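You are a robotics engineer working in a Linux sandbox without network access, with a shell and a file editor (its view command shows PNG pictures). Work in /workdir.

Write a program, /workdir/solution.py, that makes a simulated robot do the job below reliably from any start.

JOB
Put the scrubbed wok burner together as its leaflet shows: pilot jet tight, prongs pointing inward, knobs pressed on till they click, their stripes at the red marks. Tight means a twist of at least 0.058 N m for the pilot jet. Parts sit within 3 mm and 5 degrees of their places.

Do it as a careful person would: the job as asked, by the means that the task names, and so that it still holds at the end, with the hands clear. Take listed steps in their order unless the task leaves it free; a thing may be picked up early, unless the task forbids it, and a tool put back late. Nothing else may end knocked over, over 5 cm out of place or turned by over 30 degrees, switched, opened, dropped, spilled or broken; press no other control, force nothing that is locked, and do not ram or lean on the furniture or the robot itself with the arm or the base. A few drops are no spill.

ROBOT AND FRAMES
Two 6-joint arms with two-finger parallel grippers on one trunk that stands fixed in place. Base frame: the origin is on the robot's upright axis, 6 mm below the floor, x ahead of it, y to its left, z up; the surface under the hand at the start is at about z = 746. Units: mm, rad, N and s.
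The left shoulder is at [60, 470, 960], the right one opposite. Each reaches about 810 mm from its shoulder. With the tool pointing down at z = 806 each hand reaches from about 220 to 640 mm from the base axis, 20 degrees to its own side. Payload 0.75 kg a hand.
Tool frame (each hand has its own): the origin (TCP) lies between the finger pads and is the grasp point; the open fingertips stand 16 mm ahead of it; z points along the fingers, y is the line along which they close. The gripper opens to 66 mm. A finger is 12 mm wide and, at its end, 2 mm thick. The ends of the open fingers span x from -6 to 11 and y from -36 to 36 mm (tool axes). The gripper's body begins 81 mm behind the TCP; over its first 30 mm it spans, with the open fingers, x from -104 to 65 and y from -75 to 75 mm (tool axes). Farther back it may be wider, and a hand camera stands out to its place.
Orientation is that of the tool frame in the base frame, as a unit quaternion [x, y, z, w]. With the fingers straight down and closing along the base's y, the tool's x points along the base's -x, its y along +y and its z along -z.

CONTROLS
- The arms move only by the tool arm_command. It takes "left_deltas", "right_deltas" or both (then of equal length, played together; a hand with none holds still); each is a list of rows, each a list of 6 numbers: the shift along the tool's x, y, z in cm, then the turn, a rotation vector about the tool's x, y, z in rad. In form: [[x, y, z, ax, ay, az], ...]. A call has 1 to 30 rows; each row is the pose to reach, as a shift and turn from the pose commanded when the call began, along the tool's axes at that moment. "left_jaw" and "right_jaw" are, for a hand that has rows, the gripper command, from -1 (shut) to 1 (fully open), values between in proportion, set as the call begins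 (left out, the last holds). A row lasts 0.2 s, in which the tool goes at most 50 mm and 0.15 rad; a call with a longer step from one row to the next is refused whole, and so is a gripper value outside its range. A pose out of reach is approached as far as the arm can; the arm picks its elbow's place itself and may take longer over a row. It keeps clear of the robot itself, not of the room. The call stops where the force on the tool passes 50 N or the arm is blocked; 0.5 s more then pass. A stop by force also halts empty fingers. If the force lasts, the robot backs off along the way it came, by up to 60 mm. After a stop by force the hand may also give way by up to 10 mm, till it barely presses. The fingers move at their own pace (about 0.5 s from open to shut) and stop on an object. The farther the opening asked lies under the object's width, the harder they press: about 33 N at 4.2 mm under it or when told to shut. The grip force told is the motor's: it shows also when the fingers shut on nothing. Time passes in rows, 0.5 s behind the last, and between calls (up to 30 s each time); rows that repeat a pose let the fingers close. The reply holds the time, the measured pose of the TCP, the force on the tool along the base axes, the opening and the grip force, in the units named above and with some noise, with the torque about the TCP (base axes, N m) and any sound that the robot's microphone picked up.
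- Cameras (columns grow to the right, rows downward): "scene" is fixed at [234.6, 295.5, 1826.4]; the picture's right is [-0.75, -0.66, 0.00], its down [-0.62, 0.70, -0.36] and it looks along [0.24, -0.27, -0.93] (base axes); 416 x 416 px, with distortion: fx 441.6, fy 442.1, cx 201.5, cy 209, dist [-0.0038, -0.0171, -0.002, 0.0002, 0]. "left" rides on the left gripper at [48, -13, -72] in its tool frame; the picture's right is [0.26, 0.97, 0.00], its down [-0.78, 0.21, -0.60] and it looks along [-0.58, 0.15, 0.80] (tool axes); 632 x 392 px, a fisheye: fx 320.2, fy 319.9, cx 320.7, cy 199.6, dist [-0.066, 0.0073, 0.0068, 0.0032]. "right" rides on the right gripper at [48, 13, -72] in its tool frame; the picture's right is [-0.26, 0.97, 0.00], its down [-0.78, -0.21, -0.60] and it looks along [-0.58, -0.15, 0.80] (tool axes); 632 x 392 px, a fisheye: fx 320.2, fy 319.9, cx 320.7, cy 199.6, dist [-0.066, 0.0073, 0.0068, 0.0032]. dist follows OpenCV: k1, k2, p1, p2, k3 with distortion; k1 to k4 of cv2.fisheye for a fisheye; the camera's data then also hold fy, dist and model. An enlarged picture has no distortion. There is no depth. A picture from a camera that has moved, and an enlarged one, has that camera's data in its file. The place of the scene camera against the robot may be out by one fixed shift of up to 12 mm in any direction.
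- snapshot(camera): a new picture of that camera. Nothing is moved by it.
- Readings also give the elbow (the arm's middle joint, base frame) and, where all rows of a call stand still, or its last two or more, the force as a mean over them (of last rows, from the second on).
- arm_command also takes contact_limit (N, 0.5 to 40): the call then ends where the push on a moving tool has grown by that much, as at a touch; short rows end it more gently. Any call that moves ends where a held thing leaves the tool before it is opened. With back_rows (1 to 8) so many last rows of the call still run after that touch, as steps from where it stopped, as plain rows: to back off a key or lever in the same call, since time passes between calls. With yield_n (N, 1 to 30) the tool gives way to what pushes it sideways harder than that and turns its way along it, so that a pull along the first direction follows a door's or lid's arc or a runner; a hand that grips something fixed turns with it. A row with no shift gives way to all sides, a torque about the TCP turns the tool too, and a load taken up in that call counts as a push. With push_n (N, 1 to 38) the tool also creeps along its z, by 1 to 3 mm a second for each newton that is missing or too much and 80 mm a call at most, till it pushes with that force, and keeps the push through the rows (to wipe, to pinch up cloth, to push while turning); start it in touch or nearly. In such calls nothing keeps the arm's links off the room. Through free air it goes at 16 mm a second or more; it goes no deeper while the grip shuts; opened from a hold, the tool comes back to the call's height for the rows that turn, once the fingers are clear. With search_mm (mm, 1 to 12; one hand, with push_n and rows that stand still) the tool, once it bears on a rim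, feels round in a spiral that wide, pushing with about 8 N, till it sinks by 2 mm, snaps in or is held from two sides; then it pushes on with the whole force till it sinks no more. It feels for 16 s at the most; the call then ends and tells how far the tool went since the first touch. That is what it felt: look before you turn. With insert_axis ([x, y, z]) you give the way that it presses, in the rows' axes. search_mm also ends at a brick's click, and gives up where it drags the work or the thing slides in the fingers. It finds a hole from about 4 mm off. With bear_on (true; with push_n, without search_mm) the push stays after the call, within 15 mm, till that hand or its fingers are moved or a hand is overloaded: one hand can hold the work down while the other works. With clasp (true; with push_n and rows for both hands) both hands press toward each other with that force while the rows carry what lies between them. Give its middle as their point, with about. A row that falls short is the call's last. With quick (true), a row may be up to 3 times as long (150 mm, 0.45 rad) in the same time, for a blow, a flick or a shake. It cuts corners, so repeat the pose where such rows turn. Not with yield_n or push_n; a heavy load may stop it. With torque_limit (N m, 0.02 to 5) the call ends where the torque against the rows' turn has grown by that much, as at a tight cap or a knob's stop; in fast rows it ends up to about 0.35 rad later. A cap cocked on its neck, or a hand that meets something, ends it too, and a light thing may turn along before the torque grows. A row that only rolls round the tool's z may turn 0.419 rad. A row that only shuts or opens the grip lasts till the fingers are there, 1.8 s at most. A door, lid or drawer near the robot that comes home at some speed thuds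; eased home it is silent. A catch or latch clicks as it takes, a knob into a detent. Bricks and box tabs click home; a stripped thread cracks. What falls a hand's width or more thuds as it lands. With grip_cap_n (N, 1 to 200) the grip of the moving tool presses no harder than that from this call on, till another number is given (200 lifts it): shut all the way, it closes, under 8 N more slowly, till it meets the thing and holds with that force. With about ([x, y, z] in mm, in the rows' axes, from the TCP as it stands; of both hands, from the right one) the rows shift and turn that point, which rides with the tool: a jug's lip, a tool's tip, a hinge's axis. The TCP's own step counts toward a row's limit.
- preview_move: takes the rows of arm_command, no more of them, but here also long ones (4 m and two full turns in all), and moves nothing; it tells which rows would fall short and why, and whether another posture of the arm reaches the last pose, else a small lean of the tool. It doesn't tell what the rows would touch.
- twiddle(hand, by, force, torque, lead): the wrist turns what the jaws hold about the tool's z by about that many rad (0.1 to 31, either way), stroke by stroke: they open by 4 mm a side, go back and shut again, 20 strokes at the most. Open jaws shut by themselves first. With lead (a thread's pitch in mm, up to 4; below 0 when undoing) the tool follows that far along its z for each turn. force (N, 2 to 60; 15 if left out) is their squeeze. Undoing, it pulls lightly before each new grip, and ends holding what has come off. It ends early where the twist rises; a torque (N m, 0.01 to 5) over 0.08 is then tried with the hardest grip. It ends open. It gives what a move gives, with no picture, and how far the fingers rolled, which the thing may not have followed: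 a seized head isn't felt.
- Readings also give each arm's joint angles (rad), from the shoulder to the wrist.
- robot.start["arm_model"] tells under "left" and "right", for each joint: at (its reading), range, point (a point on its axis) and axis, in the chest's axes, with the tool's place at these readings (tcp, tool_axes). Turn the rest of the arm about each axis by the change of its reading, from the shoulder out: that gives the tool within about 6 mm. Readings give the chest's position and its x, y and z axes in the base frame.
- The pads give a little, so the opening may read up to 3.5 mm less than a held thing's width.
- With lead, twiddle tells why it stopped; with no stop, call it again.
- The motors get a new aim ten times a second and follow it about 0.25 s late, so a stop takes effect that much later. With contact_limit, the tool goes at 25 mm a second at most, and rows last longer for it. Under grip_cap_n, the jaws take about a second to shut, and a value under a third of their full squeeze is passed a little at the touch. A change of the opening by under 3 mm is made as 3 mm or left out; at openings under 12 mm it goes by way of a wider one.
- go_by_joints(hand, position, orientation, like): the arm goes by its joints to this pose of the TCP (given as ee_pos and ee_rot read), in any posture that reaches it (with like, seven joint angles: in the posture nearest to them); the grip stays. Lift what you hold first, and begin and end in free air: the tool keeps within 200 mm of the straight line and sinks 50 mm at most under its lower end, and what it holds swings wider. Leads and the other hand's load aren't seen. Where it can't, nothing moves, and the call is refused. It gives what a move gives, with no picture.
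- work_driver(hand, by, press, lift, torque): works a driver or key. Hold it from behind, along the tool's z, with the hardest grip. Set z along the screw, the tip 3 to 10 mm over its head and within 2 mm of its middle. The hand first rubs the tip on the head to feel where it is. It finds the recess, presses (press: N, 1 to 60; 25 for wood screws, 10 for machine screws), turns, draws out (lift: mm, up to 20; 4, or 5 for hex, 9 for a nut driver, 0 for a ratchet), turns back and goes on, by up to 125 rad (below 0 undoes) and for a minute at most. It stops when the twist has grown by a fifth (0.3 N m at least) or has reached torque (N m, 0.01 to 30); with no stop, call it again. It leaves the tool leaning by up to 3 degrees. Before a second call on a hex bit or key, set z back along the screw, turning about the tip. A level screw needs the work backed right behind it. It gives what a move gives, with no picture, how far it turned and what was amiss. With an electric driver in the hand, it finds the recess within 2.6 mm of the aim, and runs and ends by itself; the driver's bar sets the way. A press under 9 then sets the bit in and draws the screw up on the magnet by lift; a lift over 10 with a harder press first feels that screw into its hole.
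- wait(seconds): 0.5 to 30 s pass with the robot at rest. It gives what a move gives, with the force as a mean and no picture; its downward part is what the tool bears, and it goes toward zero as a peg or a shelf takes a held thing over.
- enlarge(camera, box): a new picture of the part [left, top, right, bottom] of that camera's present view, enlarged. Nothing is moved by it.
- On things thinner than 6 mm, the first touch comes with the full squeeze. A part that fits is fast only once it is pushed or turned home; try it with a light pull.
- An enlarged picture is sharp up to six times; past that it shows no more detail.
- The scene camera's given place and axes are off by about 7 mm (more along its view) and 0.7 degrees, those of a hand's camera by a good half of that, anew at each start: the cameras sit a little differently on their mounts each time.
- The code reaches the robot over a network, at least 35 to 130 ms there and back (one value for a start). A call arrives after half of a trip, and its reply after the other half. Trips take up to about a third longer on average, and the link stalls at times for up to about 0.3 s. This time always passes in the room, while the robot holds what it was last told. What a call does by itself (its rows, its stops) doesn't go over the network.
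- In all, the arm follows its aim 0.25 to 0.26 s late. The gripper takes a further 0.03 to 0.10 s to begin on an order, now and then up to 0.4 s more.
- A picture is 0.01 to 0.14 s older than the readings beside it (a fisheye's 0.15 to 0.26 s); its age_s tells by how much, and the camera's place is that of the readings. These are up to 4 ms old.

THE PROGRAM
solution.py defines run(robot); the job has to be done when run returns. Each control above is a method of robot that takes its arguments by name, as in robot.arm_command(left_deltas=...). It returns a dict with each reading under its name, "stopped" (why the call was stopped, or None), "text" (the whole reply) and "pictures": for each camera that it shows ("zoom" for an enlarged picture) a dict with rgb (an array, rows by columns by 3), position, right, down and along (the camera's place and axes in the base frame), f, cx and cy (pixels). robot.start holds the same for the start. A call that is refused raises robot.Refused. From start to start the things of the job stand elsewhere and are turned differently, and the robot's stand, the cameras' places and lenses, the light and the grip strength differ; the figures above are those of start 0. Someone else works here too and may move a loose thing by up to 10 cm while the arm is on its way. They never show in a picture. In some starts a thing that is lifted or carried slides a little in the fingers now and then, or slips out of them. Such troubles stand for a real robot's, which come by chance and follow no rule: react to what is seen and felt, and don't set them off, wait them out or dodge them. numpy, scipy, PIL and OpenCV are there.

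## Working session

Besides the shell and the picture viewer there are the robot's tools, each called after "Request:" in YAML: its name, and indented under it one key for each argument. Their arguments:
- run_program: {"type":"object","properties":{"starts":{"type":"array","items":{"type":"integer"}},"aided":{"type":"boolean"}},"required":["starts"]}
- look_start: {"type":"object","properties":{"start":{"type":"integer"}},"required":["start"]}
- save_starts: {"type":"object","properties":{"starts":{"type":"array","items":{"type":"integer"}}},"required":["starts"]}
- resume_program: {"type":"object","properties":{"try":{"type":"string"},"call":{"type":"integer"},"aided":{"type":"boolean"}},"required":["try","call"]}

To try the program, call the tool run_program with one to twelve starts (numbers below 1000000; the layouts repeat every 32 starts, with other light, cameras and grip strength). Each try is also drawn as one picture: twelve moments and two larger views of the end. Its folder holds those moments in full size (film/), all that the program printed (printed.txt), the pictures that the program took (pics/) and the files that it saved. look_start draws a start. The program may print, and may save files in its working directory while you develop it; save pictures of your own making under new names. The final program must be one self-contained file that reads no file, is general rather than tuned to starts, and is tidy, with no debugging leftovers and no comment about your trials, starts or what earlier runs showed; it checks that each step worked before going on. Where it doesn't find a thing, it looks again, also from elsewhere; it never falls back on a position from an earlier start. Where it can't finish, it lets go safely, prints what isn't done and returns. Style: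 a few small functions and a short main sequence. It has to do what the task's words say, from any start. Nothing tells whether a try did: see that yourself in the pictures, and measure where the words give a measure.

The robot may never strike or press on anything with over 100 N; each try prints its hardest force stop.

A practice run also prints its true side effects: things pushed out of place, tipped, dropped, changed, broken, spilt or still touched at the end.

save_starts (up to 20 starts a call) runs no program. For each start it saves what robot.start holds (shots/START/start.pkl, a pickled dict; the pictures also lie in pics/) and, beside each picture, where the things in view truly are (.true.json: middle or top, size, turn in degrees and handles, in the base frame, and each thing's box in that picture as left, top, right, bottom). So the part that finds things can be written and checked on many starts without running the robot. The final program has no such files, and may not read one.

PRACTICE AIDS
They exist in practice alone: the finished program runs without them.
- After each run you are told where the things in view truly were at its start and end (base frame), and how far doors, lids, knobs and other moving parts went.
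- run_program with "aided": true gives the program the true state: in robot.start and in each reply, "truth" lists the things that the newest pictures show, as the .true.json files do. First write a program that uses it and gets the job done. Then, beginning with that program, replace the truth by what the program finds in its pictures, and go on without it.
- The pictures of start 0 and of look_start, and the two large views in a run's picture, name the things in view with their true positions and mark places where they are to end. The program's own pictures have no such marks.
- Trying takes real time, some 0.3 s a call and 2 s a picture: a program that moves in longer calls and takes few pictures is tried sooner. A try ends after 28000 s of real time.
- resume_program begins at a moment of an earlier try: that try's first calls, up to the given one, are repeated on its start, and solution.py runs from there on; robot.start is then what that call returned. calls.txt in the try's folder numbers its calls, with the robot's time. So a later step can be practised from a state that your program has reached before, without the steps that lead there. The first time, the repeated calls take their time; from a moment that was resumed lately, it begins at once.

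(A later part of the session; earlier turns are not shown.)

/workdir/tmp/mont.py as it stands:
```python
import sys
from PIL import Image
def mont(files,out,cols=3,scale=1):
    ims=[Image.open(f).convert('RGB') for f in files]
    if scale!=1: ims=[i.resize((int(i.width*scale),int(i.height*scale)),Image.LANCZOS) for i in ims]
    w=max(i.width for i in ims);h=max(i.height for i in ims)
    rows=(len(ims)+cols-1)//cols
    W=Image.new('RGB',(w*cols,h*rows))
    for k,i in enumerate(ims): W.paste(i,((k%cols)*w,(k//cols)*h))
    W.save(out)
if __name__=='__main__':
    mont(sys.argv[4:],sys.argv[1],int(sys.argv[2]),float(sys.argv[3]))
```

View /workdir/tmp/m.png

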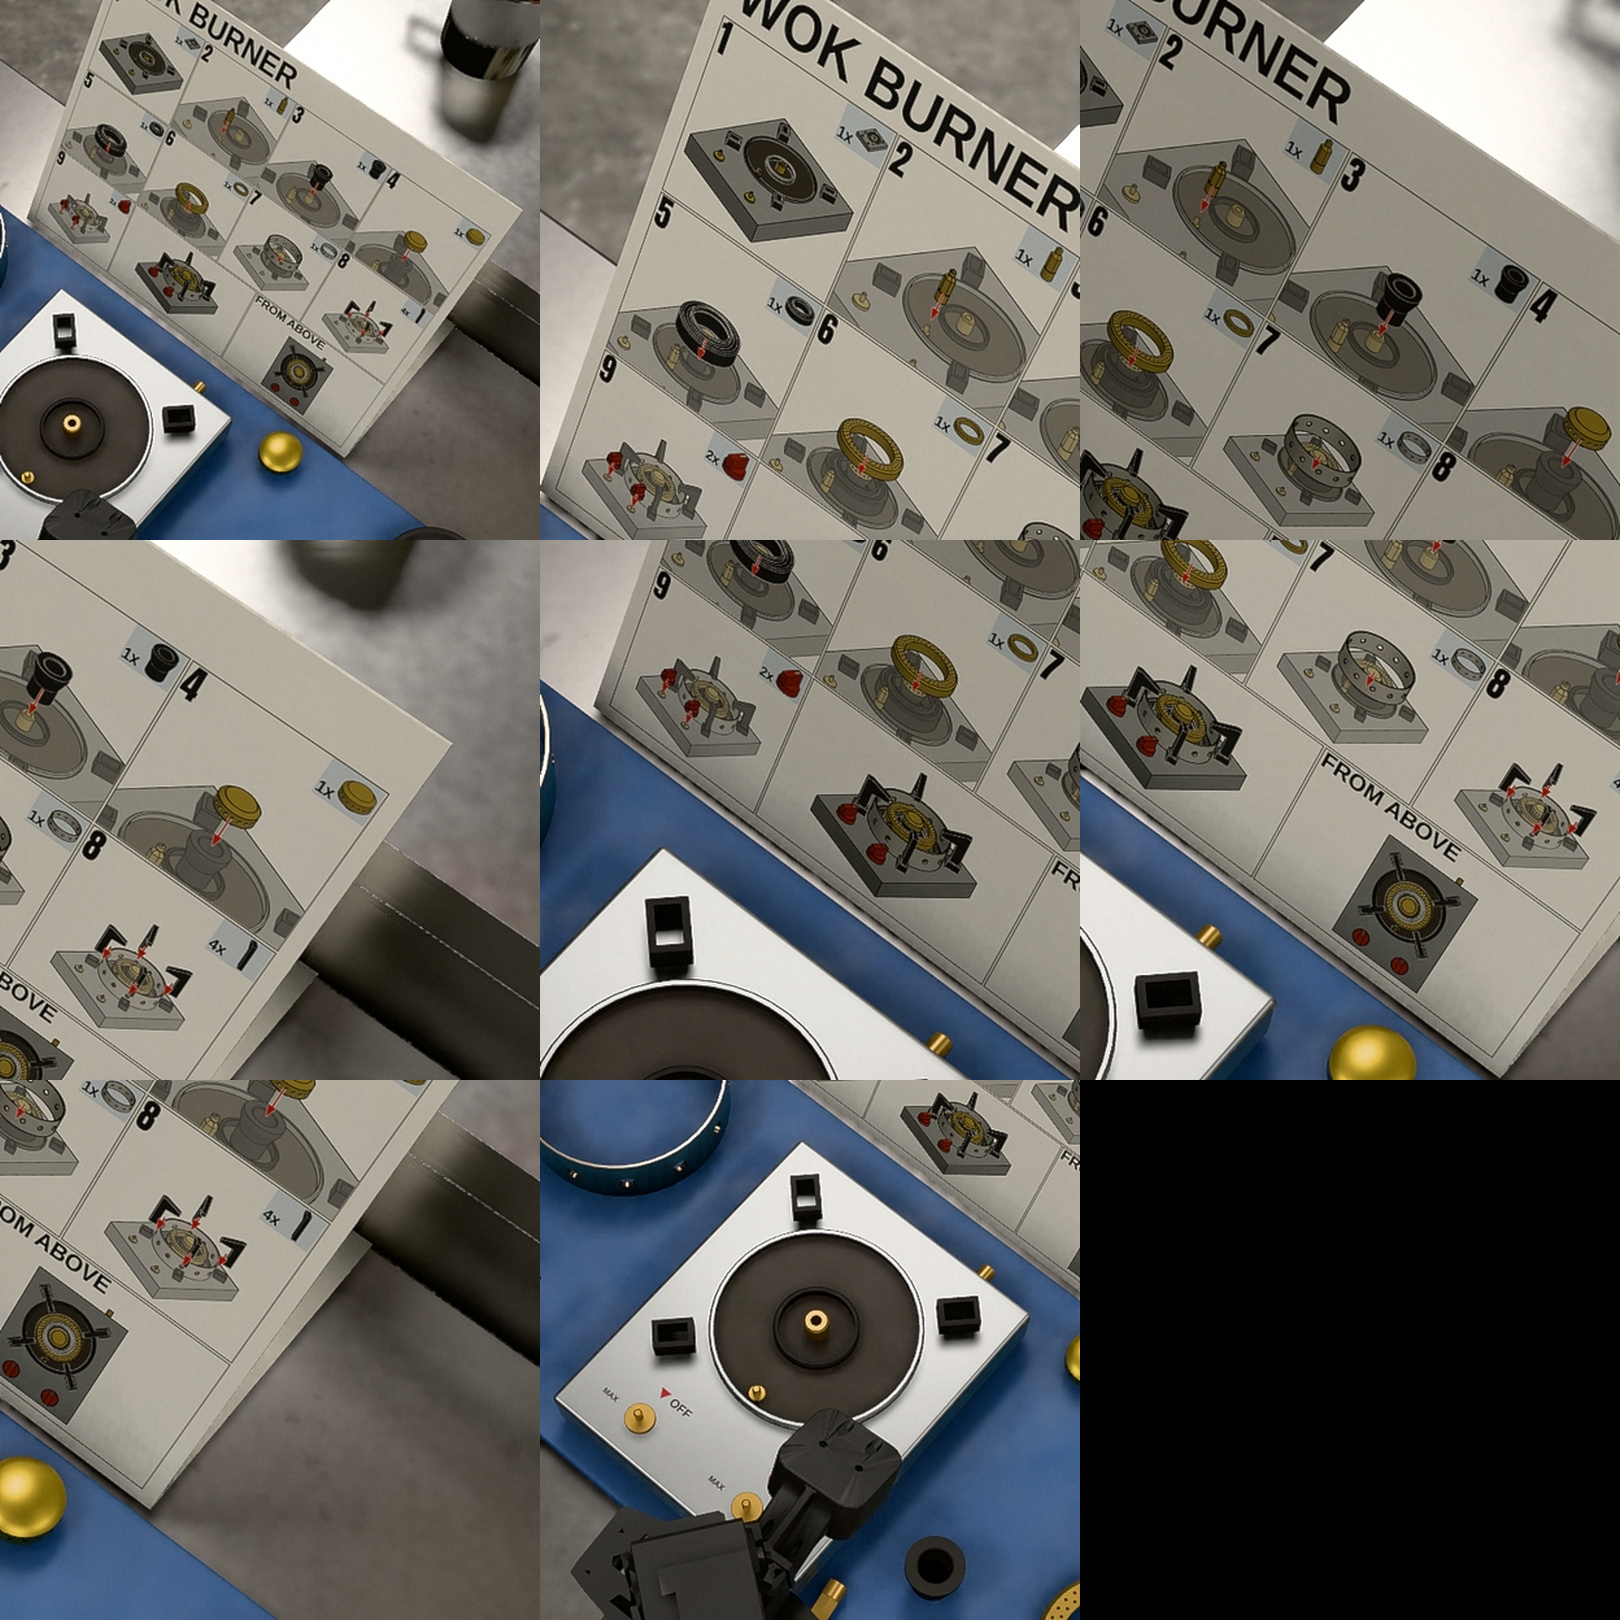

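View /workdir/runs/004_start2/film.png

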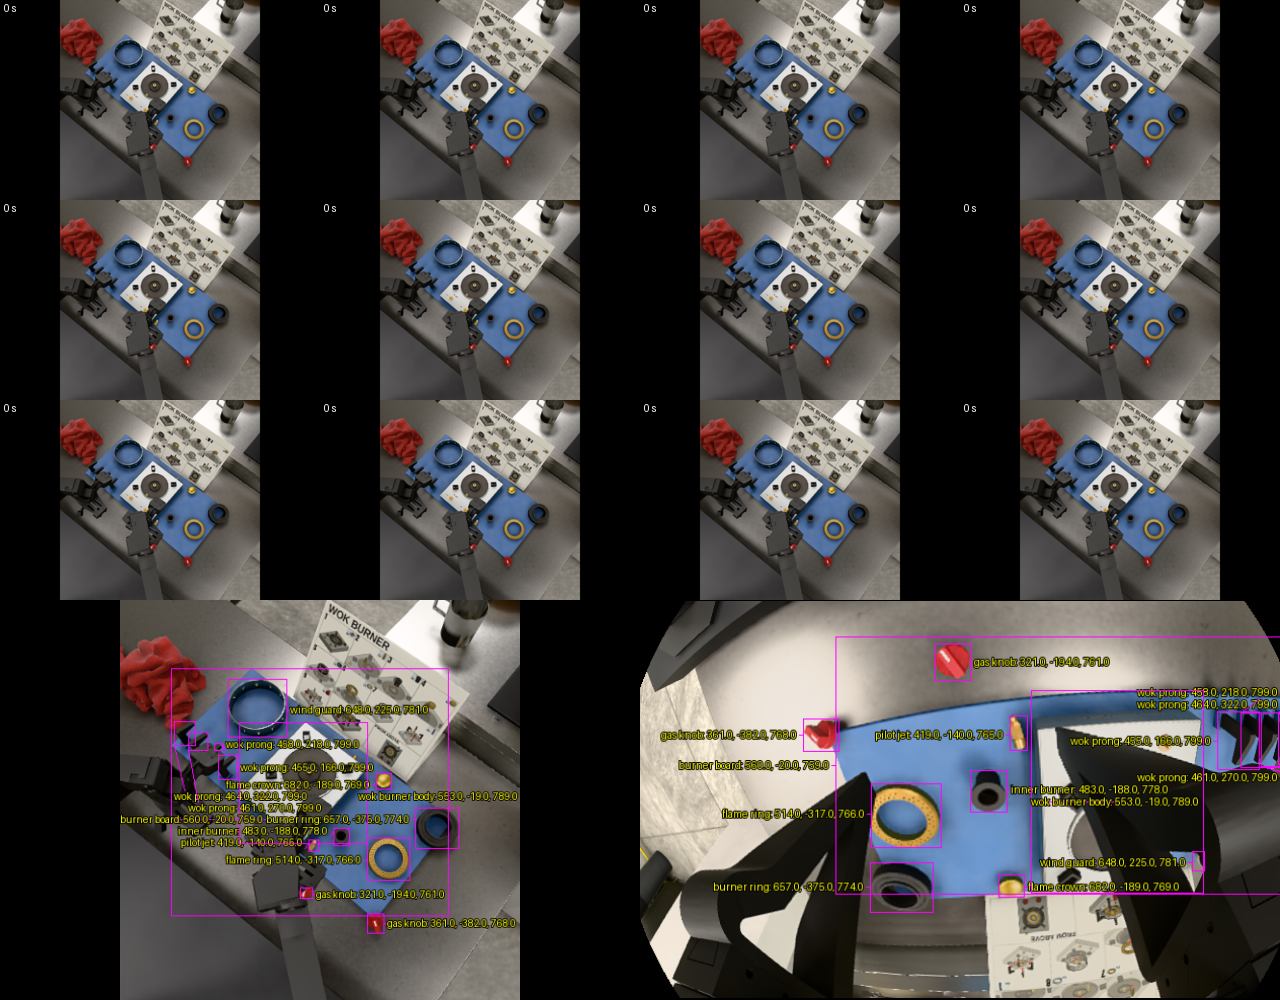

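```bash
cd /workdir; cat > solution.py <<'E'
import numpy as np, cv2, pickle, time
from scipy.spatial.transform import Rotation as Rot
DOWN=np.array([[-1,0,0],[0,1,0],[0,0,-1.]])
def rz(a): return Rot.from_rotvec([0,0,a]).as_matrix()
class Arm:
    def __init__(s,robot,name):
        s.r=robot;s.n=name;s.last=robot.start
        s.p,s.R=s.read()
    def read(s):
        return np.array(s.last[s.n+'_ee_pos'],float),Rot.from_quat(s.last[s.n+'_ee_rot']).as_matrix()
    def go(s,p,R,step=30,**kw):
        d=s.R.T@(np.array(p)-s.p);w=Rot.from_matrix(s.R.T@R).as_rotvec()
        n=int(max(1,np.ceil(np.linalg.norm(d)/step),np.ceil(np.linalg.norm(w)/.12)))
        rows=[list(d*k/n/10)+list(w*k/n) for k in range(1,n+1)]
        t=time.time()
        s.last=s.r.arm_command(**{s.n+'_deltas':rows},**kw)
        s.p,s.R=np.array(p,float),R
        q,Q=s.read()
        print('go',np.round(p,1),'err',np.round(q-s.p,1),np.round(np.degrees(Rot.from_matrix(Q@R.T).as_rotvec()),2),'F',s.last[s.n+'_wrist_force'],s.last['stopped'],list(s.last.get('pictures',{})),round(time.time()-t,2))
def run(robot):
    T={t['name']:t for t in robot.start['truth']}
    L=Arm(robot,'left');R=Arm(robot,'right')
    L.go([330,300,1000],DOWN)
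    print(L.last['text']);print(L.last.keys())
    b=np.array(T['wok burner body']['centre'])
    def shot(box=None,cam='right'):
        t=time.time()
        r=robot.enlarge(camera=cam,box=box) if box else robot.snapshot(camera=cam)
        print('shot',round(time.time()-t,2),{k:(v if k!='rgb' else v.shape) for k,v in list(r['pictures'].values())[0].items() if k in('f','cx','cy','rgb')})
    R.go(b+[-60,0,150],DOWN);shot()
    shot([160,50,480,350])
    R.go(b+[-20,0,70],DOWN);shot()
    shot([220,100,420,300])
    R.go(b+[-30,0,50],DOWN);shot()
    shot([240,110,400,270])
    R.go(b+[-100,58,50],DOWN);shot()
    shot([240,110,400,270])
    R.go(b+[-100,0,150],DOWN)
    for n in ['inner burner','flame crown','burner ring','flame ring','pilot jet','gas knob']:
        c=np.array(T[n]['centre'])
        R.go(c+[0,0,120],DOWN)
        R.go(c+[-30,0,55],DOWN);shot([170,70,470,330])
        R.go(c+[0,0,120],DOWN)
    for k in range(8):
        R.go(R.p+[1,0,0],DOWN)
    for k in range(8):
        R.go(R.p+[0,1,0],DOWN)
    for k in range(8):
        R.go(R.p+[0,0,1],DOWN)
    for n in ['wind guard','wok prong']:
        c=np.array(T[n]['centre'])
        L.go(c+[0,0,160],DOWN)
        L.go(c+[-40,0,85],DOWN);shot(None,'left');shot([170,70,470,330],'left')
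        L.go(c+[0,0,160],DOWN)
E
```

```text
(no output)
```

Request:
run_program:
  starts: [2]
  aided: true

```text
start 2: the program ran to its end; ended at 64 s after 72 calls; force stops 0; side effects: none; picture: runs/005_start2/film.png
truly, at the start (base frame, mm): inner burner middle [483.0, -188.0, 778.0], turned 49.0 degrees; flame crown middle [682.0, -189.0, 769.0], turned 8.0 degrees; burner ring middle [657.0, -375.0, 774.0], turned 164.0 degrees; flame ring middle [514.0, -317.0, 766.0], turned 84.0 degrees; wind guard middle [648.0, 225.0, 781.0], turned -94.0 degrees; wok prong middle [464.0, 322.0, 799.0], turned -94.0 degrees; wok prong middle [461.0, 270.0, 799.0], turned -94.0 degrees; wok prong middle [458.0, 218.0, 799.0], turned -94.0 degrees; wok prong middle [455.0, 166.0, 799.0], turned -94.0 degrees; pilot jet middle [419.0, -140.0, 765.0], turned 95.0 degrees; gas knob middle [321.0, -194.0, 761.0], turned 111.0 degrees; gas knob middle [361.0, -382.0, 768.0], turned -39.0 degrees; wok burner body middle [553.0, -19.0, 789.0], turned -94.0 degrees; burner board middle [560.0, -20.0, 759.0], turned -94.0 degrees
truly, at the end (base frame, mm): inner burner middle [483.0, -188.0, 778.0], turned 49.0 degrees; flame crown middle [682.0, -189.0, 769.0], turned 8.0 degrees; burner ring middle [657.0, -375.0, 774.0], turned 164.0 degrees; flame ring middle [514.0, -317.0, 766.0], turned 84.0 degrees; wind guard middle [648.0, 225.0, 781.0], turned -94.0 degrees; wok prong middle [464.0, 322.0, 799.0], turned -94.0 degrees; wok prong middle [461.0, 270.0, 799.0], turned -94.0 degrees; wok prong middle [458.0, 218.0, 799.0], turned -94.0 degrees; wok prong middle [455.0, 166.0, 799.0], turned -94.0 degrees; pilot jet middle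 [419.0, -140.0, 765.0], turned 95.0 degrees; gas knob middle [321.0, -194.0, 761.0], turned 111.0 degrees; gas knob middle [361.0, -382.0, 768.0], turned -39.0 degrees; wok burner body middle [553.0, -19.0, 789.0], turned -94.0 degrees; burner board middle [560.0, -20.0, 759.0], turned -94.0 degrees; staff t-shirt middle [543.0, 515.0, 789.0], its own corners (two of the hem, then the upper outer ends) [[449.0, 512.0, 750.0], [555.0, 533.0, 747.0], [455.0, 391.0, 758.0], [478.0, 579.0, 747.0]], the middle of its top edge [652.0, 475.0, 751.0], 12% lying open
1.5, -0.4, 0.1] None [] 0.44
go [ 369. -381.  888.] err [-107.4  -37.2   60.3] [0.46 0.46 0.  ] F [-1.2, 0.0, -0.3] None [] 0.46
go [ 369. -380.  888.] err [-107.3  -37.2   60.5] [0.46 0.46 0.  ] F [-2.2, -1.6, -0.8] None [] 0.46
go [ 369. -379.  888.] err [-107.3  -38.1   60.5] [0.46 0.46 0.  ] F [-2.2, -0.8, -0.9] None [] 0.46
go [ 369. -378.  888.] err [-107.3  -37.8   60.8] [0.46 0.46 0.11] F [-2.3, -1.4, -0.5] None [] 0.48
go [ 369. -377.  888.] err [-106.9  -37.3   60.7] [0.46 0.46 0.11] F [-2.3, -1.1, 0.0] None [] 0.61
go [ 369. -376.  888.] err [-107.2  -37.7   60.9] [0.46 0.46 0.11] F [-1.6, -0.7, -0.2] None [] 0.44
go [ 369. -375.  888.] err [-107.6  -37.6   60.8] [0.46 0.46 0.11] F [-1.1, -0.6, -0.7] None [] 0.44
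go [ 369. -374.  888.] err [-107.6  -37.3   60.9] [0.46 0.46 0.  ] F [-2.1, -0.7, 0.4] None [] 0.46
go [ 369. -374.  889.] err [-106.8  -37.4   60.6] [0.46 0.34 0.  ] F [-1.4, -1.2, -1.1] None [] 0.45
go [ 369. -374.  890.] err [-106.8  -37.4   59.6] [0.46 0.34 0.  ] F [-1.2, -1.8, -1.6] None [] 0.44
go [ 369. -374.  891.] err [-106.2  -37.2   60. ] [0.46 0.46 0.  ] F [-0.5, -0.7, -0.7] None [] 0.45
go [ 369. -374.  892.] err [-106.2  -37.2   59.1] [0.46 0.46 0.  ] F [0.0, -1.2, -2.1] None [] 0.61
go [ 369. -374.  893.] err [-105.8  -37.    59. ] [0.46 0.46 0.  ] F [-0.9, -0.2, -1.6] None [] 0.46
go [ 369. -374.  894.] err [-106.4  -37.    58.9] [0.46 0.46 0.  ] F [-0.3, 0.5, -1.8] None [] 0.46
go [ 369. -374.  895.] err [-105.6  -37.    58.7] [0.46 0.46 0.  ] F [0.5, -0.5, -1.2] None [] 0.46
go [ 369. -374.  896.] err [-105.6  -37.    58.8] [0.46 0.57 0.  ] F [0.0, -0.7, -2.1] None [] 0.46
go [648. 225. 941.] err [-62.9  13.1  10.8] [-0.34  0.34  0.23] F [-1.8, 1.3, 0.7] None [] 1.59
go [608. 225. 866.] err [-64.2  14.9  -1.9] [ 0.34  1.83 -0.11] F [6.1, -2.4, -0.8] None [] 1.0
shot 0.69 {'f': 320.2, 'cx': 320.7, 'cy': 199.6, 'rgb': (392, 632, 3)}
shot 0.53 {'f': 566.3, 'cx': 317.6, 'cy': 314.8, 'rgb': (632, 632, 3)}
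go [648. 225. 941.] err [-63.3  13.1  10.5] [-0.46  0.46  0.11] F [-2.4, 1.4, -0.2] None [] 0.79
go [455. 166. 959.] err [-62.2  14.    4.4] [ 0.11  1.15 -0.23] F [3.6, -2.3, 0.0] None [] 1.29
go [415. 166. 884.] err [-62.1  14.5   7.6] [ 0.11  0.8  -0.11] F [3.0, -1.6, -1.1] None [] 0.72
shot 0.8 {'f': 320.2, 'cx': 320.7, 'cy': 199.6, 'rgb': (392, 632, 3)}
shot 0.55 {'f': 566.3, 'cx': 317.6, 'cy': 314.8, 'rgb': (632, 632, 3)}
go [455. 166. 959.] err [-64.8  14.8   6.3] [-0.23  0.69  0.  ] F [-1.9, -0.2, -1.4] None [] 0.8
```

```bash
cd /workdir; d=$(ls -d runs/* | tail -1); cat $d/printed.txt | cut -c1-200; ls $d/pics | grep png | tr '\n' ' '
```

```text
go [ 330  300 1000] err [ 0.8 -1.3 -2.1] [0.   0.69 0.11] F [3.6, -1.8, 1.8] None [] 1.73
time: 2.4
left_ee_pos: [330.8, 298.7, 997.9]
left_ee_rot: [-0.001, 1.0, 0.0, -0.006]
left_wrist_force: [3.6, -1.8, 1.8]
left_ft_torque: [0.09, 0.07, -0.05]
left_opening: 65.9
left_grasp_force: 0.0
left_joint angles: [0.56, -0.098, 0.0, 1.892, 0.007, 1.358, 0.56]
left_elbow: [85.9, 454.0, 1263.9]
right_ee_pos: [314.4, -159.6, 1038.9]
right_ee_rot: [-0.002, 1.0, -0.005, -0.005]
right_wrist_force: [-0.2, -1.0, -1.0]
right_ft_torque: [-0.02, -0.02, -0.01]
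right_opening: 65.9
right_grasp_force: 0.0
right_joint angles: [0.883, 0.152, 0.0, 1.449, 0.002, 1.557, 0.88]
right_elbow: [125.9, -389.0, 1248.1]
left joints allow a turn about the tool's z of: [3.491, -2.443]
chest position: [-0.0, -0.0, 960.0]
chest axes: [[1.0, 0.0, 0.0], [0.0, 1.0, 0.0], [0.0, 0.0, 1.0]]
dict_keys(['stopped', 'text', 'time', 'left_ee_pos', 'left_ee_rot', 'left_wrist_force', 'left_ft_torque', 'left_opening', 'left_grasp_force', 'left_joint angles', 'left_elbow', 'right_ee_pos', 'right_
go [493. -19. 939.] err [-45.1 -35.9  24.6] [-0.46  0.46  0.11] F [-1.6, -2.3, 0.1] None [] 1.46
shot 0.94 {'f': 320.2, 'cx': 320.7, 'cy': 199.6, 'rgb': (392, 632, 3)}
shot 0.69 {'f': 507.6, 'cx': 317.5, 'cy': 314.8, 'rgb': (632, 632, 3)}
go [533. -19. 859.] err [-63.8 -37.1  62.1] [-0.34  0.46  0.  ] F [-1.3, -1.4, 0.5] None [] 0.72
shot 0.76 {'f': 320.2, 'cx': 320.7, 'cy': 199.6, 'rgb': (392, 632, 3)}
shot 0.58 {'f': 930.0, 'cx': 318.3, 'cy': 314.4, 'rgb': (632, 632, 3)}
go [523. -19. 839.] err [-61.2 -37.5  49. ] [-0.92  1.15  0.11] F [6.4, 5.4, -0.1] None [] 0.58
shot 0.67 {'f': 320.2, 'cx': 320.7, 'cy': 199.6, 'rgb': (392, 632, 3)}
shot 0.57 {'f': 1191.7, 'cx': 318.7, 'cy': 355.5, 'rgb': (632, 632, 3)}
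go [453.  39. 839.] err [-65.6 -37.3  47.4] [-1.15  1.03  0.46] F [0.9, 1.7, -0.5] None [] 0.96
shot 0.71 {'f': 320.2, 'cx': 320.7, 'cy': 199.6, 'rgb': (392, 632, 3)}
shot 0.61 {'f': 1191.7, 'cx': 318.7, 'cy': 355.5, 'rgb': (632, 632, 3)}
go [453. -19. 939.] err [-62.8 -34.4  49.1] [-0.69  0.8  -0.11] F [4.3, 5.7, 1.0] None [] 0.97
go [ 483. -188.  898.] err [-63.5 -35.7  54.1] [-0.46  1.15 -0.11] F [3.4, 2.3, -0.4] None [] 1.2
go [ 453. -188.  833.] err [-63.6 -36.9  56.7] [-0.46  0.92  0.11] F [3.0, 2.3, -1.1] None [] 0.99
shot 0.66 {'f': 566.3, 'cx': 317.6, 'cy': 314.8, 'rgb': (632, 632, 3)}
go [ 483. -188.  898.] err [-66.2 -37.6  53.4] [-0.46  1.03  0.11] F [-0.5, 0.5, -1.8] None [] 0.83
go [ 682. -189.  889.] err [-104.8  -36.4   60.8] [ 0.    0.8  -0.11] F [-2.8, -1.4, -0.2] None [] 1.28
go [ 652. -189.  824.] err [-103.1  -36.1   50.4] [-0.23  1.49  0.11] F [6.7, 3.2, -0.2] None [] 0.82
shot 0.78 {'f': 566.3, 'cx': 317.6, 'cy': 314.8, 'rgb': (632, 632, 3)}
go [ 682. -189.  889.] err [-104.   -36.1   62.8] [ 0.23  0.46 -0.11] F [-3.5, -1.9, -0.7] None [] 1.05
go [ 657. -375.  894.] err [-104.1  -36.8   50.5] [ 0.46  1.83 -0.34] F [5.8, 1.0, -0.4] None [] 1.45
go [ 627. -375.  829.] err [-104.5  -37.4   50.9] [0.46 1.83 0.  ] F [4.5, 1.1, -1.3] None [] 0.84
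shot 0.65 {'f': 566.3, 'cx': 317.6, 'cy': 314.8, 'rgb': (632, 632, 3)}
go [ 657. -375.  894.] err [-106.2  -35.3   60.1] [0.57 0.46 0.11] F [-3.7, -0.1, -1.1] None [] 0.91
go [ 514. -317.  886.] err [-103.2  -36.5   57.4] [0.34 1.26 0.11] F [3.0, 0.9, -0.8] None [] 1.43
go [ 484. -317.  821.] err [-103.3  -35.9   63.5] [0.46 0.46 0.  ] F [0.9, 0.0, 0.4] None [] 0.83
shot 0.65 {'f': 566.3, 'cx': 317.6, 'cy': 314.8, 'rgb': (632, 632, 3)}
go [ 514. -317.  886.] err [-107.3  -36.1   54.6] [0.23 1.26 0.11] F [0.4, -0.7, -1.6] None [] 0.84
go [ 419. -140.  885.] err [-105.4  -38.2   63.2] [0.34 0.23 0.23] F [-1.6, -2.2, -1.4] None [] 1.31
go [ 389. -140.  820.] err [-102.5  -36.1   67.4] [ 0.46 -0.11  0.  ] F [0.4, 0.2, 1.6] None [] 0.94
shot 0.64 {'f': 566.3, 'cx': 317.6, 'cy': 314.8, 'rgb': (632, 632, 3)}
go [ 419. -140.  885.] err [-105.9  -38.8   53.6] [-0.69  1.03  0.  ] F [0.6, 0.7, -2.3] None [] 0.82
go [ 361. -382.  888.] err [-103.   -35.    61.7] [0.46 0.11 0.11] F [2.6, 0.0, -0.8] None [] 1.61
go [ 331. -382.  823.] err [-102.   -36.3   64.8] [ 0.57 -0.23  0.11] F [-0.5, -0.3, 2.6] None [] 0.78
shot 0.74 {'f': 566.3, 'cx': 317.6, 'cy': 314.8, 'rgb': (632, 632, 3)}
go [ 361. -382.  888.] err [-107.3  -36.2   56.7] [0.46 0.69 0.11] F [0.6, 0.3, -1.7] None [] 0.75
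go [ 362. -382.  888.] err [-106.7  -36.4   58.8] [0.46 0.57 0.11] F [-0.8, 0.7, -0.6] None [] 0.46
go [ 363. -382.  888.] err [-107.7  -36.4   58.9] [0.57 0.57 0.11] F [-1.4, -0.3, -1.6] None [] 0.44
go [ 364. -382.  888.] err [-106.8  -36.5   60.3] [0.46 0.34 0.11] F [-2.0, -0.1, -0.8] None [] 0.45
go [ 365. -382.  888.] err [-107.4  -36.2   60.6] [0.46 0.23 0.11] F [-0.7, 0.0, -0.9] None [] 0.43
go [ 366. -382.  888.] err [-106.9  -35.8   60.7] [0.46 0.34 0.11] F [-1.6, -0.5, -0.1] None [] 0.45
go [ 367. -382.  888.] err [-107.1  -36.6   61.1] [0.46 0.34 0.11] F [-1.7, -0.3, -1.1] None [] 0.6
go [ 368. -382.  888.] err [-107.9  -36.4   60.2] [0.46 0.46 0.11] F [-2.5, 0.1, -0.4] None [] 0.43
go [ 369. -382.  888.] err [-107.9  -36.8   60.3] [0.46 0.46 0.11] F [-1.5, -0.4, 0.1] None [] 0.44
go [ 369. -381.  888.] err [-107.4  -37.2   60.3] [0.46 0.46 0.  ] F [-1.2, 0.0, -0.3] None [] 0.46
go [ 369. -380.  888.] err [-107.3  -37.2   60.5] [0.46 0.46 0.  ] F [-2.2, -1.6, -0.8] None [] 0.46
go [ 369. -379.  888.] err [-107.3  -38.1   60.5] [0.46 0.46 0.  ] F [-2.2, -0.8, -0.9] None [] 0.46
go [ 369. -378.  888.] err [-107.3  -37.8   60.8] [0.46 0.46 0.11] F [-2.3, -1.4, -0.5] None [] 0.48
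go [ 369. -377.  888.] err [-106.9  -37.3   60.7] [0.46 0.46 0.11] F [-2.3, -1.1, 0.0] None [] 0.61
go [ 369. -376.  888.] err [-107.2  -37.7   60.9] [0.46 0.46 0.11] F [-1.6, -0.7, -0.2] None [] 0.44
go [ 369. -375.  888.] err [-107.6  -37.6   60.8] [0.46 0.46 0.11] F [-1.1, -0.6, -0.7] None [] 0.44
go [ 369. -374.  888.] err [-107.6  -37.3   60.9] [0.46 0.46 0.  ] F [-2.1, -0.7, 0.4] None [] 0.46
go [ 369. -374.  889.] err [-106.8  -37.4   60.6] [0.46 0.34 0.  ] F [-1.4, -1.2, -1.1] None [] 0.45
go [ 369. -374.  890.] err [-106.8  -37.4   59.6] [0.46 0.34 0.  ] F [-1.2, -1.8, -1.6] None [] 0.44
go [ 369. -374.  891.] err [-106.2  -37.2   60. ] [0.46 0.46 0.  ] F [-0.5, -0.7, -0.7] None [] 0.45
go [ 369. -374.  892.] err [-106.2  -37.2   59.1] [0.46 0.46 0.  ] F [0.0, -1.2, -2.1] None [] 0.61
go [ 369. -374.  893.] err [-105.8  -37.    59. ] [0.46 0.46 0.  ] F [-0.9, -0.2, -1.6] None [] 0.46
go [ 369. -374.  894.] err [-106.4  -37.    58.9] [0.46 0.46 0.  ] F [-0.3, 0.5, -1.8] None [] 0.46
go [ 369. -374.  895.] err [-105.6  -37.    58.7] [0.46 0.46 0.  ] F [0.5, -0.5, -1.2] None [] 0.46
go [ 369. -374.  896.] err [-105.6  -37.    58.8] [0.46 0.57 0.  ] F [0.0, -0.7, -2.1] None [] 0.46
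go [648. 225. 941.] err [-62.9  13.1  10.8] [-0.34  0.34  0.23] F [-1.8, 1.3, 0.7] None [] 1.59
go [608. 225. 866.] err [-64.2  14.9  -1.9] [ 0.34  1.83 -0.11] F [6.1, -2.4, -0.8] None [] 1.0
shot 0.69 {'f': 320.2, 'cx': 320.7, 'cy': 199.6, 'rgb': (392, 632, 3)}
shot 0.53 {'f': 566.3, 'cx': 317.6, 'cy': 314.8, 'rgb': (632, 632, 3)}
go [648. 225. 941.] err [-63.3  13.1  10.5] [-0.46  0.46  0.11] F [-2.4, 1.4, -0.2] None [] 0.79
go [455. 166. 959.] err [-62.2  14.    4.4] [ 0.11  1.15 -0.23] F [3.6, -2.3, 0.0] None [] 1.29
go [415. 166. 884.] err [-62.1  14.5   7.6] [ 0.11  0.8  -0.11] F [3.0, -1.6, -1.1] None [] 0.72
shot 0.8 {'f': 320.2, 'cx': 320.7, 'cy': 199.6, 'rgb': (392, 632, 3)}
shot 0.55 {'f': 566.3, 'cx': 317.6, 'cy': 314.8, 'rgb': (632, 632, 3)}
go [455. 166. 959.] err [-64.8  14.8   6.3] [-0.23  0.69  0.  ] F [-1.9, -0.2, -1.4] None [] 0.8
000_left.png 000_right.png 000_scene.png 003_right.png 004_zoom.png 007_right.png 008_zoom.png 010_right.png 011_zoom.png 013_right.png 014_zoom.png 019_zoom.png 024_zoom.png 028_zoom.png 033_zoom.png 038_zoom.png 043_zoom.png 075_left.png 076_zoom.png 081_left.png 082_zoom.png 
```

```bash
cd /workdir; d=runs/005_start2/pics; python3 tmp/mont.py tmp/m.png 3 0.85 $d/007_right.png $d/008_zoom.png $d/013_right.png $d/019_zoom.png $d/024_zoom.png $d/028_zoom.png $d/075_left.png $d/081_left.png $d/082_zoom.png; grep -v "^$" runs/005_start2/calls.txt | head -8; cat $d/008_zoom.json
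```

```text
1 2.4 s arm_command
2 4.5 s arm_command
3 4.5 s snapshot
4 4.6 s enlarge
5 5.5 s arm_command
6 5.6 s snapshot
7 5.7 s enlarge
8 6.5 s arm_command
{"position": [421.7, -43.6, 994.4], "right": [0.2557, 0.9667, -0.0064], "down": [0.7811, -0.2026, 0.5906], "along": [0.5698, -0.156, -0.8069], "f": 930.0, "cx": 318.3, "cy": 314.4, "age_s": 0.205}
```

View /workdir/tmp/m.png

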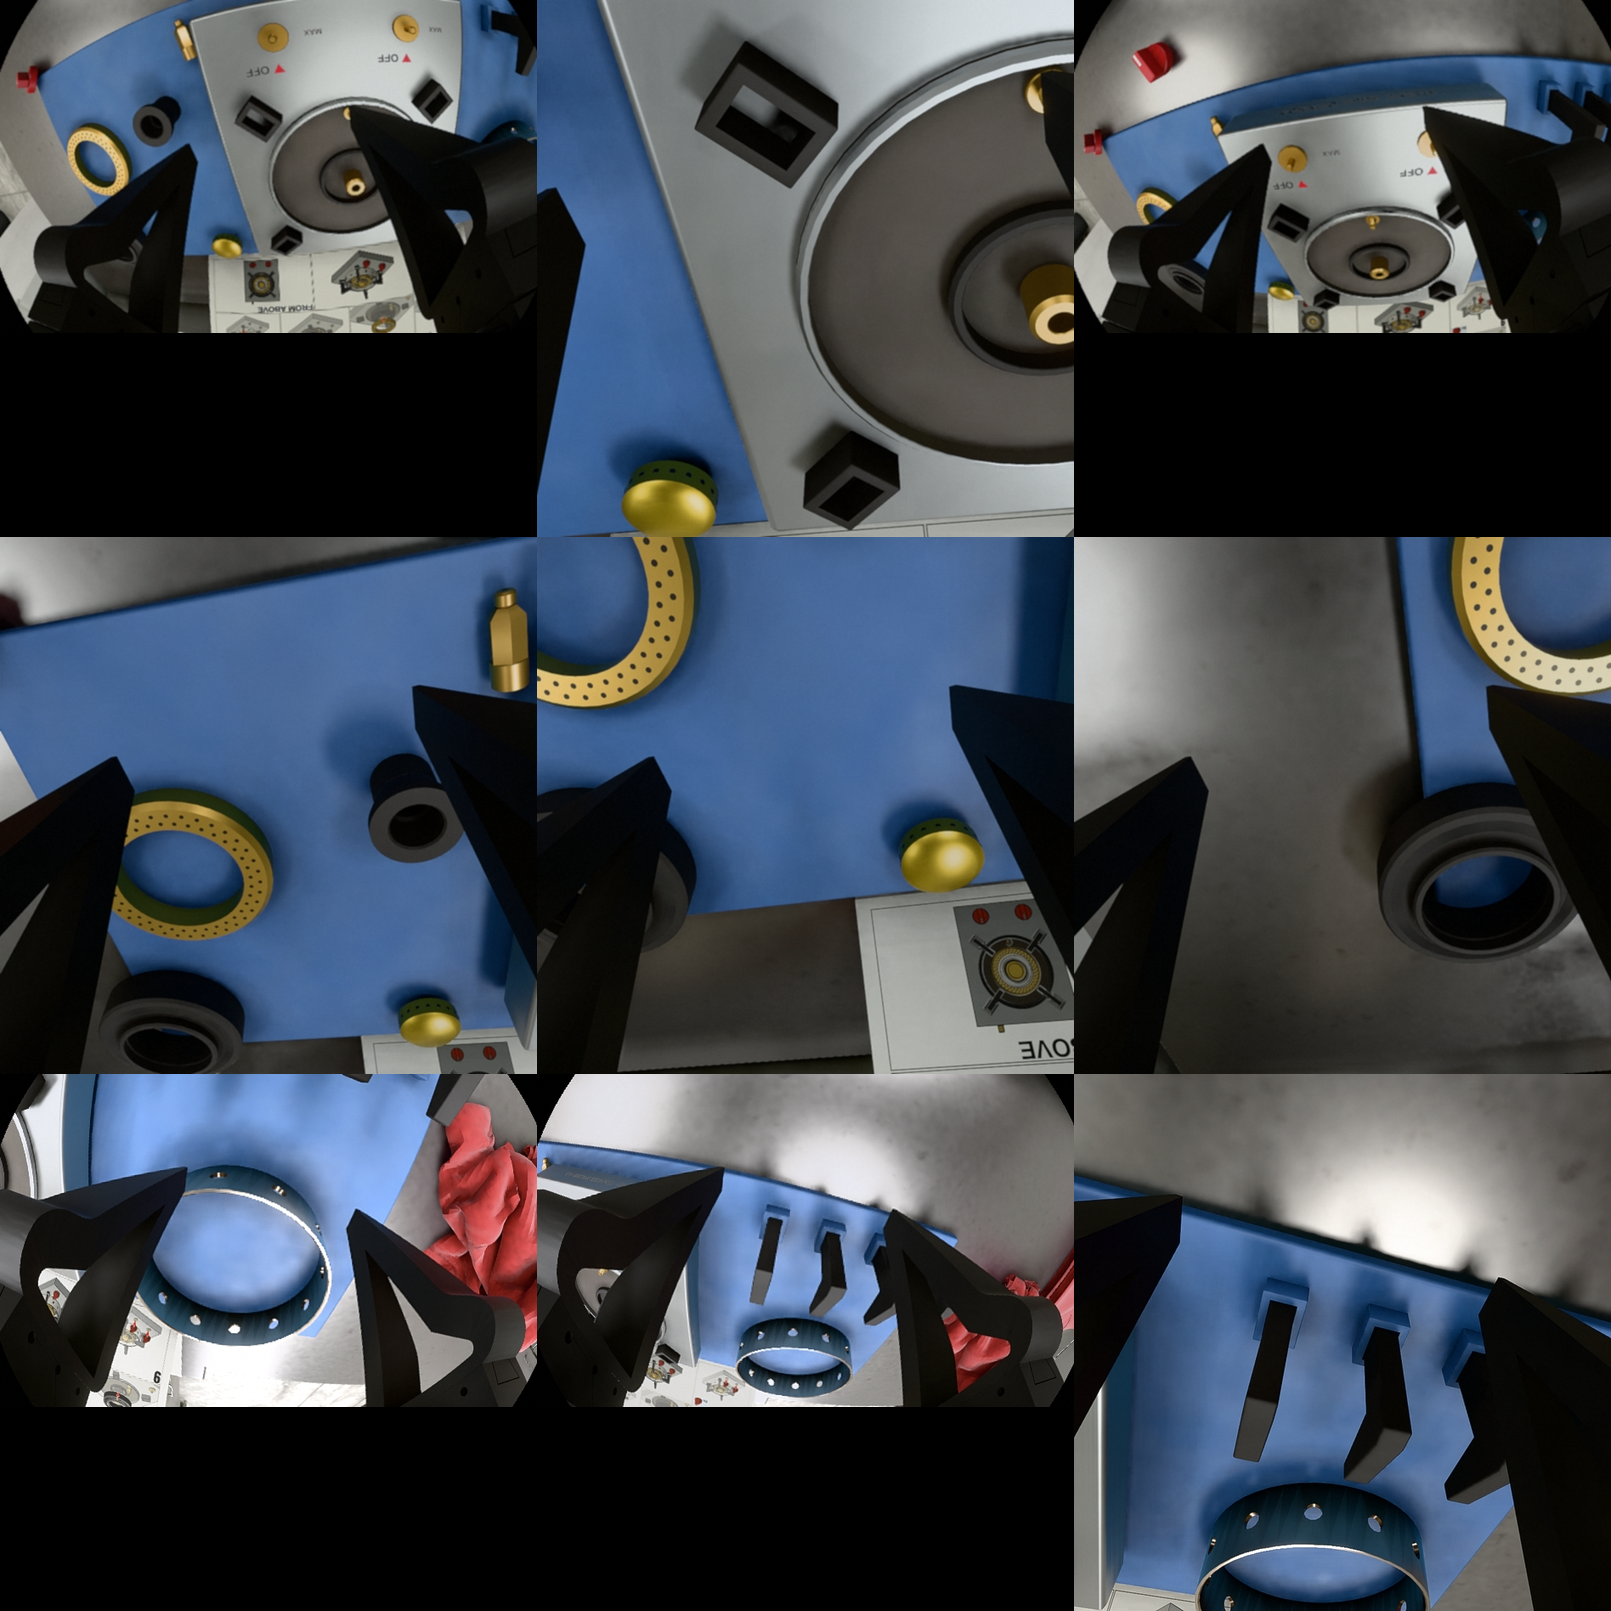

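```bash
cd /workdir; mkdir -p dev
cat > dev/lib0.py <<'E'
import numpy as np, cv2, pickle, time
from scipy.spatial.transform import Rotation as Rot
SIDE={'left':-1,'right':1}
def rot(v): return Rot.from_rotvec(v).as_matrix()
def rz(a): return rot([0,0,a])
def ry(a): return rot([0,a,0])
def pose(p=(0,0,0),R=np.eye(3)):
    T=np.eye(4);T[:3,:3]=R;T[:3,3]=p;return T
inv=np.linalg.inv
def tool(az,tilt,roll=0): return rz(np.radians(az))@ry(np.pi-np.radians(tilt))@rz(np.radians(roll))
L1,L2,L3,OFF=305.94,300.,199.8,0.1974
def fk(n,q):
    s=SIDE[n];Y=rz(s*q[0]);p=np.array([60,-470*s,960.])+Y@ry(q[1]+OFF)@[0,0,L1]
    F=Y@ry(q[1]+q[2]);p=p+F@[0,0,L2];R=F@rz(s*q[3])@ry(q[4])@rz(s*q[5])
    return pose(p+R@[0,0,L3],R)
def ik(n,T):
    s=SIDE[n];w=T[:3,3]-L3*T[:3,2]-[60,-470*s,960.];d=np.linalg.norm(w)
    if d>L1+L2-3: return None
    yaw=np.arctan2(w[1],w[0]);e=np.arccos((d*d-L1*L1-L2*L2)/(2*L1*L2))
    a=np.arctan2(np.hypot(w[0],w[1]),w[2])-np.arctan2(L2*np.sin(e),L1+L2*np.cos(e))
    M=(rz(yaw)@ry(a+e)).T@T[:3,:3]
    return np.array([s*yaw,a-OFF,e+OFF,s*np.arctan2(M[1,2],M[0,2]),np.arccos(M[2,2]),s*np.arctan2(M[2,1],-M[2,0])])
def ok(n,T):
    q=ik(n,T)
    return q is not None and abs(q[3])<3 and .15<q[4]<2.15 and abs(q[5])<3.0 and q[1]<1.2
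LOG=[]
class Arm:
    def __init__(s,robot,name):
        s.r=robot;s.n=name;s.last=robot.start;s.cmd=s.read()
    def read(s):
        return pose(s.last[s.n+'_ee_pos'],Rot.from_quat(s.last[s.n+'_ee_rot']).as_matrix())
    def log(s,tag):
        LOG.append(dict(tag=tag,hand=s.n,cmd=s.cmd.copy(),**{k:v for k,v in s.last.items() if k!='pictures'}))
    def rep(s,tag):
        E=s.read();s.log(tag)
        print(tag,s.n,np.round(s.cmd[:3,3],1),'err',np.round(E[:3,3]-s.cmd[:3,3],1),np.round(np.degrees(Rot.from_matrix(E[:3,:3]@s.cmd[:3,:3].T).as_rotvec()),2),'F',s.last[s.n+'_wrist_force'],'op',s.last[s.n+'_opening'],s.last['stopped'] or '')
    def go(s,T,step=30,hold=0,jaw=None,quiet=False,**kw):
        D=inv(s.cmd)@T;d=D[:3,3];w=Rot.from_matrix(D[:3,:3]).as_rotvec()
        n=int(max(1,np.ceil(np.linalg.norm(d)/step),np.ceil(np.linalg.norm(w)/.12)))
        rows=[list(d*k/n/10)+list(w*k/n) for k in list(range(1,n+1))+[n]*hold]
        if jaw is not None: kw[s.n+'_jaw']=jaw
        s.last=s.r.arm_command(**{s.n+'_deltas':rows},**kw)
        s.cmd=T.copy()
        s.log('go') if quiet else s.rep('go')
    def jump(s,T,quiet=False):
        q=ik(s.n,T)
        s.last=s.r.go_by_joints(hand=s.n,position=list(T[:3,3]),orientation=list(Rot.from_matrix(T[:3,:3]).as_quat()),like=list(np.insert(q,2,0)))
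        s.cmd=T.copy()
        s.log('jump') if quiet else s.rep('jump')
    def shot(s,box=None,cam=None):
        cam=cam or s.n
        r=s.r.enlarge(camera=cam,box=[int(b) for b in box]) if box is not None else s.r.snapshot(camera=cam)
        p=list(r['pictures'].values())[0]
        LOG.append(dict(tag='shot',hand=s.n,cam=cam,pic=p,cmd=s.cmd.copy(),**{k:v for k,v in s.last.items() if k!='pictures'}))
        return p
def save(): pickle.dump(LOG,open('log.pkl','wb'))
def camtool(n):
    s=SIDE[n]
    return pose([48,13*s,-72],np.array([[-.26*s,.97,0],[-.78,-.21*s,-.6],[-.58,-.15*s,.8]]).T)
E
cat > dev/e1.py <<'E'
def run(robot):
    try: main(robot)
    finally: save()
def main(robot):
    T={t['name']:t for t in robot.start['truth']}
    L=Arm(robot,'left');R=Arm(robot,'right')
    print(np.round(fk('left',np.delete(robot.start['left_joint angles'],2))-L.read(),3))
    print(np.round(fk('right',np.delete(robot.start['right_joint angles'],2))-R.read(),3))
    L.jump(pose([250,420,1000],tool(0,0)));R.jump(pose([250,-420,1000],tool(0,0)))
    print(L.last['text'][-300:])
    sc=L.shot(cam='scene')
    def px(p,c):
        d=np.array(p)-c['position'];return c['cx']+c['f']*d@c['right']/(d@c['along']),c['cy']+c['f']*d@c['down']/(d@c['along'])
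    b=np.array(T['wok burner body']['centre'])
    def z(p,h):
        u,v=px(p,sc);L.shot([u-h,v-h,u+h,v+h],'scene')
    z(b,80)
    for d in [(70,50,0),(70,-50,0),(-70,50,0),(-70,-50,0)]: z(b+d,35)
    for n in ['inner burner','flame crown','burner ring','flame ring','pilot jet','gas knob','wind guard','wok prong']: z(T[n]['centre'],35)
    rng=np.random.default_rng(0)
    for A in (L,R):
        k=0
        while k<14:
            Rm=tool(rng.uniform(-90,90),rng.uniform(0,50),rng.choice([0,0,90,-90,150,-150])+rng.uniform(-20,20))
            C=pose(R=Rm)@camtool(A.n)
            p=b+[0,0,0]-C[:3,2]*rng.uniform(170,260)-C[:3,3]+rng.uniform(-25,25,3)
            G=pose(p,Rm)
            if p[2]<b[2]+85 or (G@[-104,0,-81,1])[2]<b[2]+80 or not ok(A.n,G): continue
            H=G.copy();H[2,3]+=40
            if not ok(A.n,H): continue
            try:
                up=A.cmd.copy();up[2,3]+=40
                if k: A.go(up,quiet=True)
                A.jump(H,quiet=True)
            except robot.Refused as e: print('refused',e);continue
            A.go(G,hold=2);A.shot();A.shot([130,10,510,390]);k+=1
        A.go(H,quiet=True)
        A.jump(pose([250,-420*SIDE[A.n],1000],tool(0,0)))
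E
cat > dev/mk.sh <<'E'
#!/bin/bash
cd /workdir/dev; cat "$@" > ../solution.py
E
chmod +x dev/mk.sh; dev/mk.sh lib0.py e1.py
```

```text
(no output)
```

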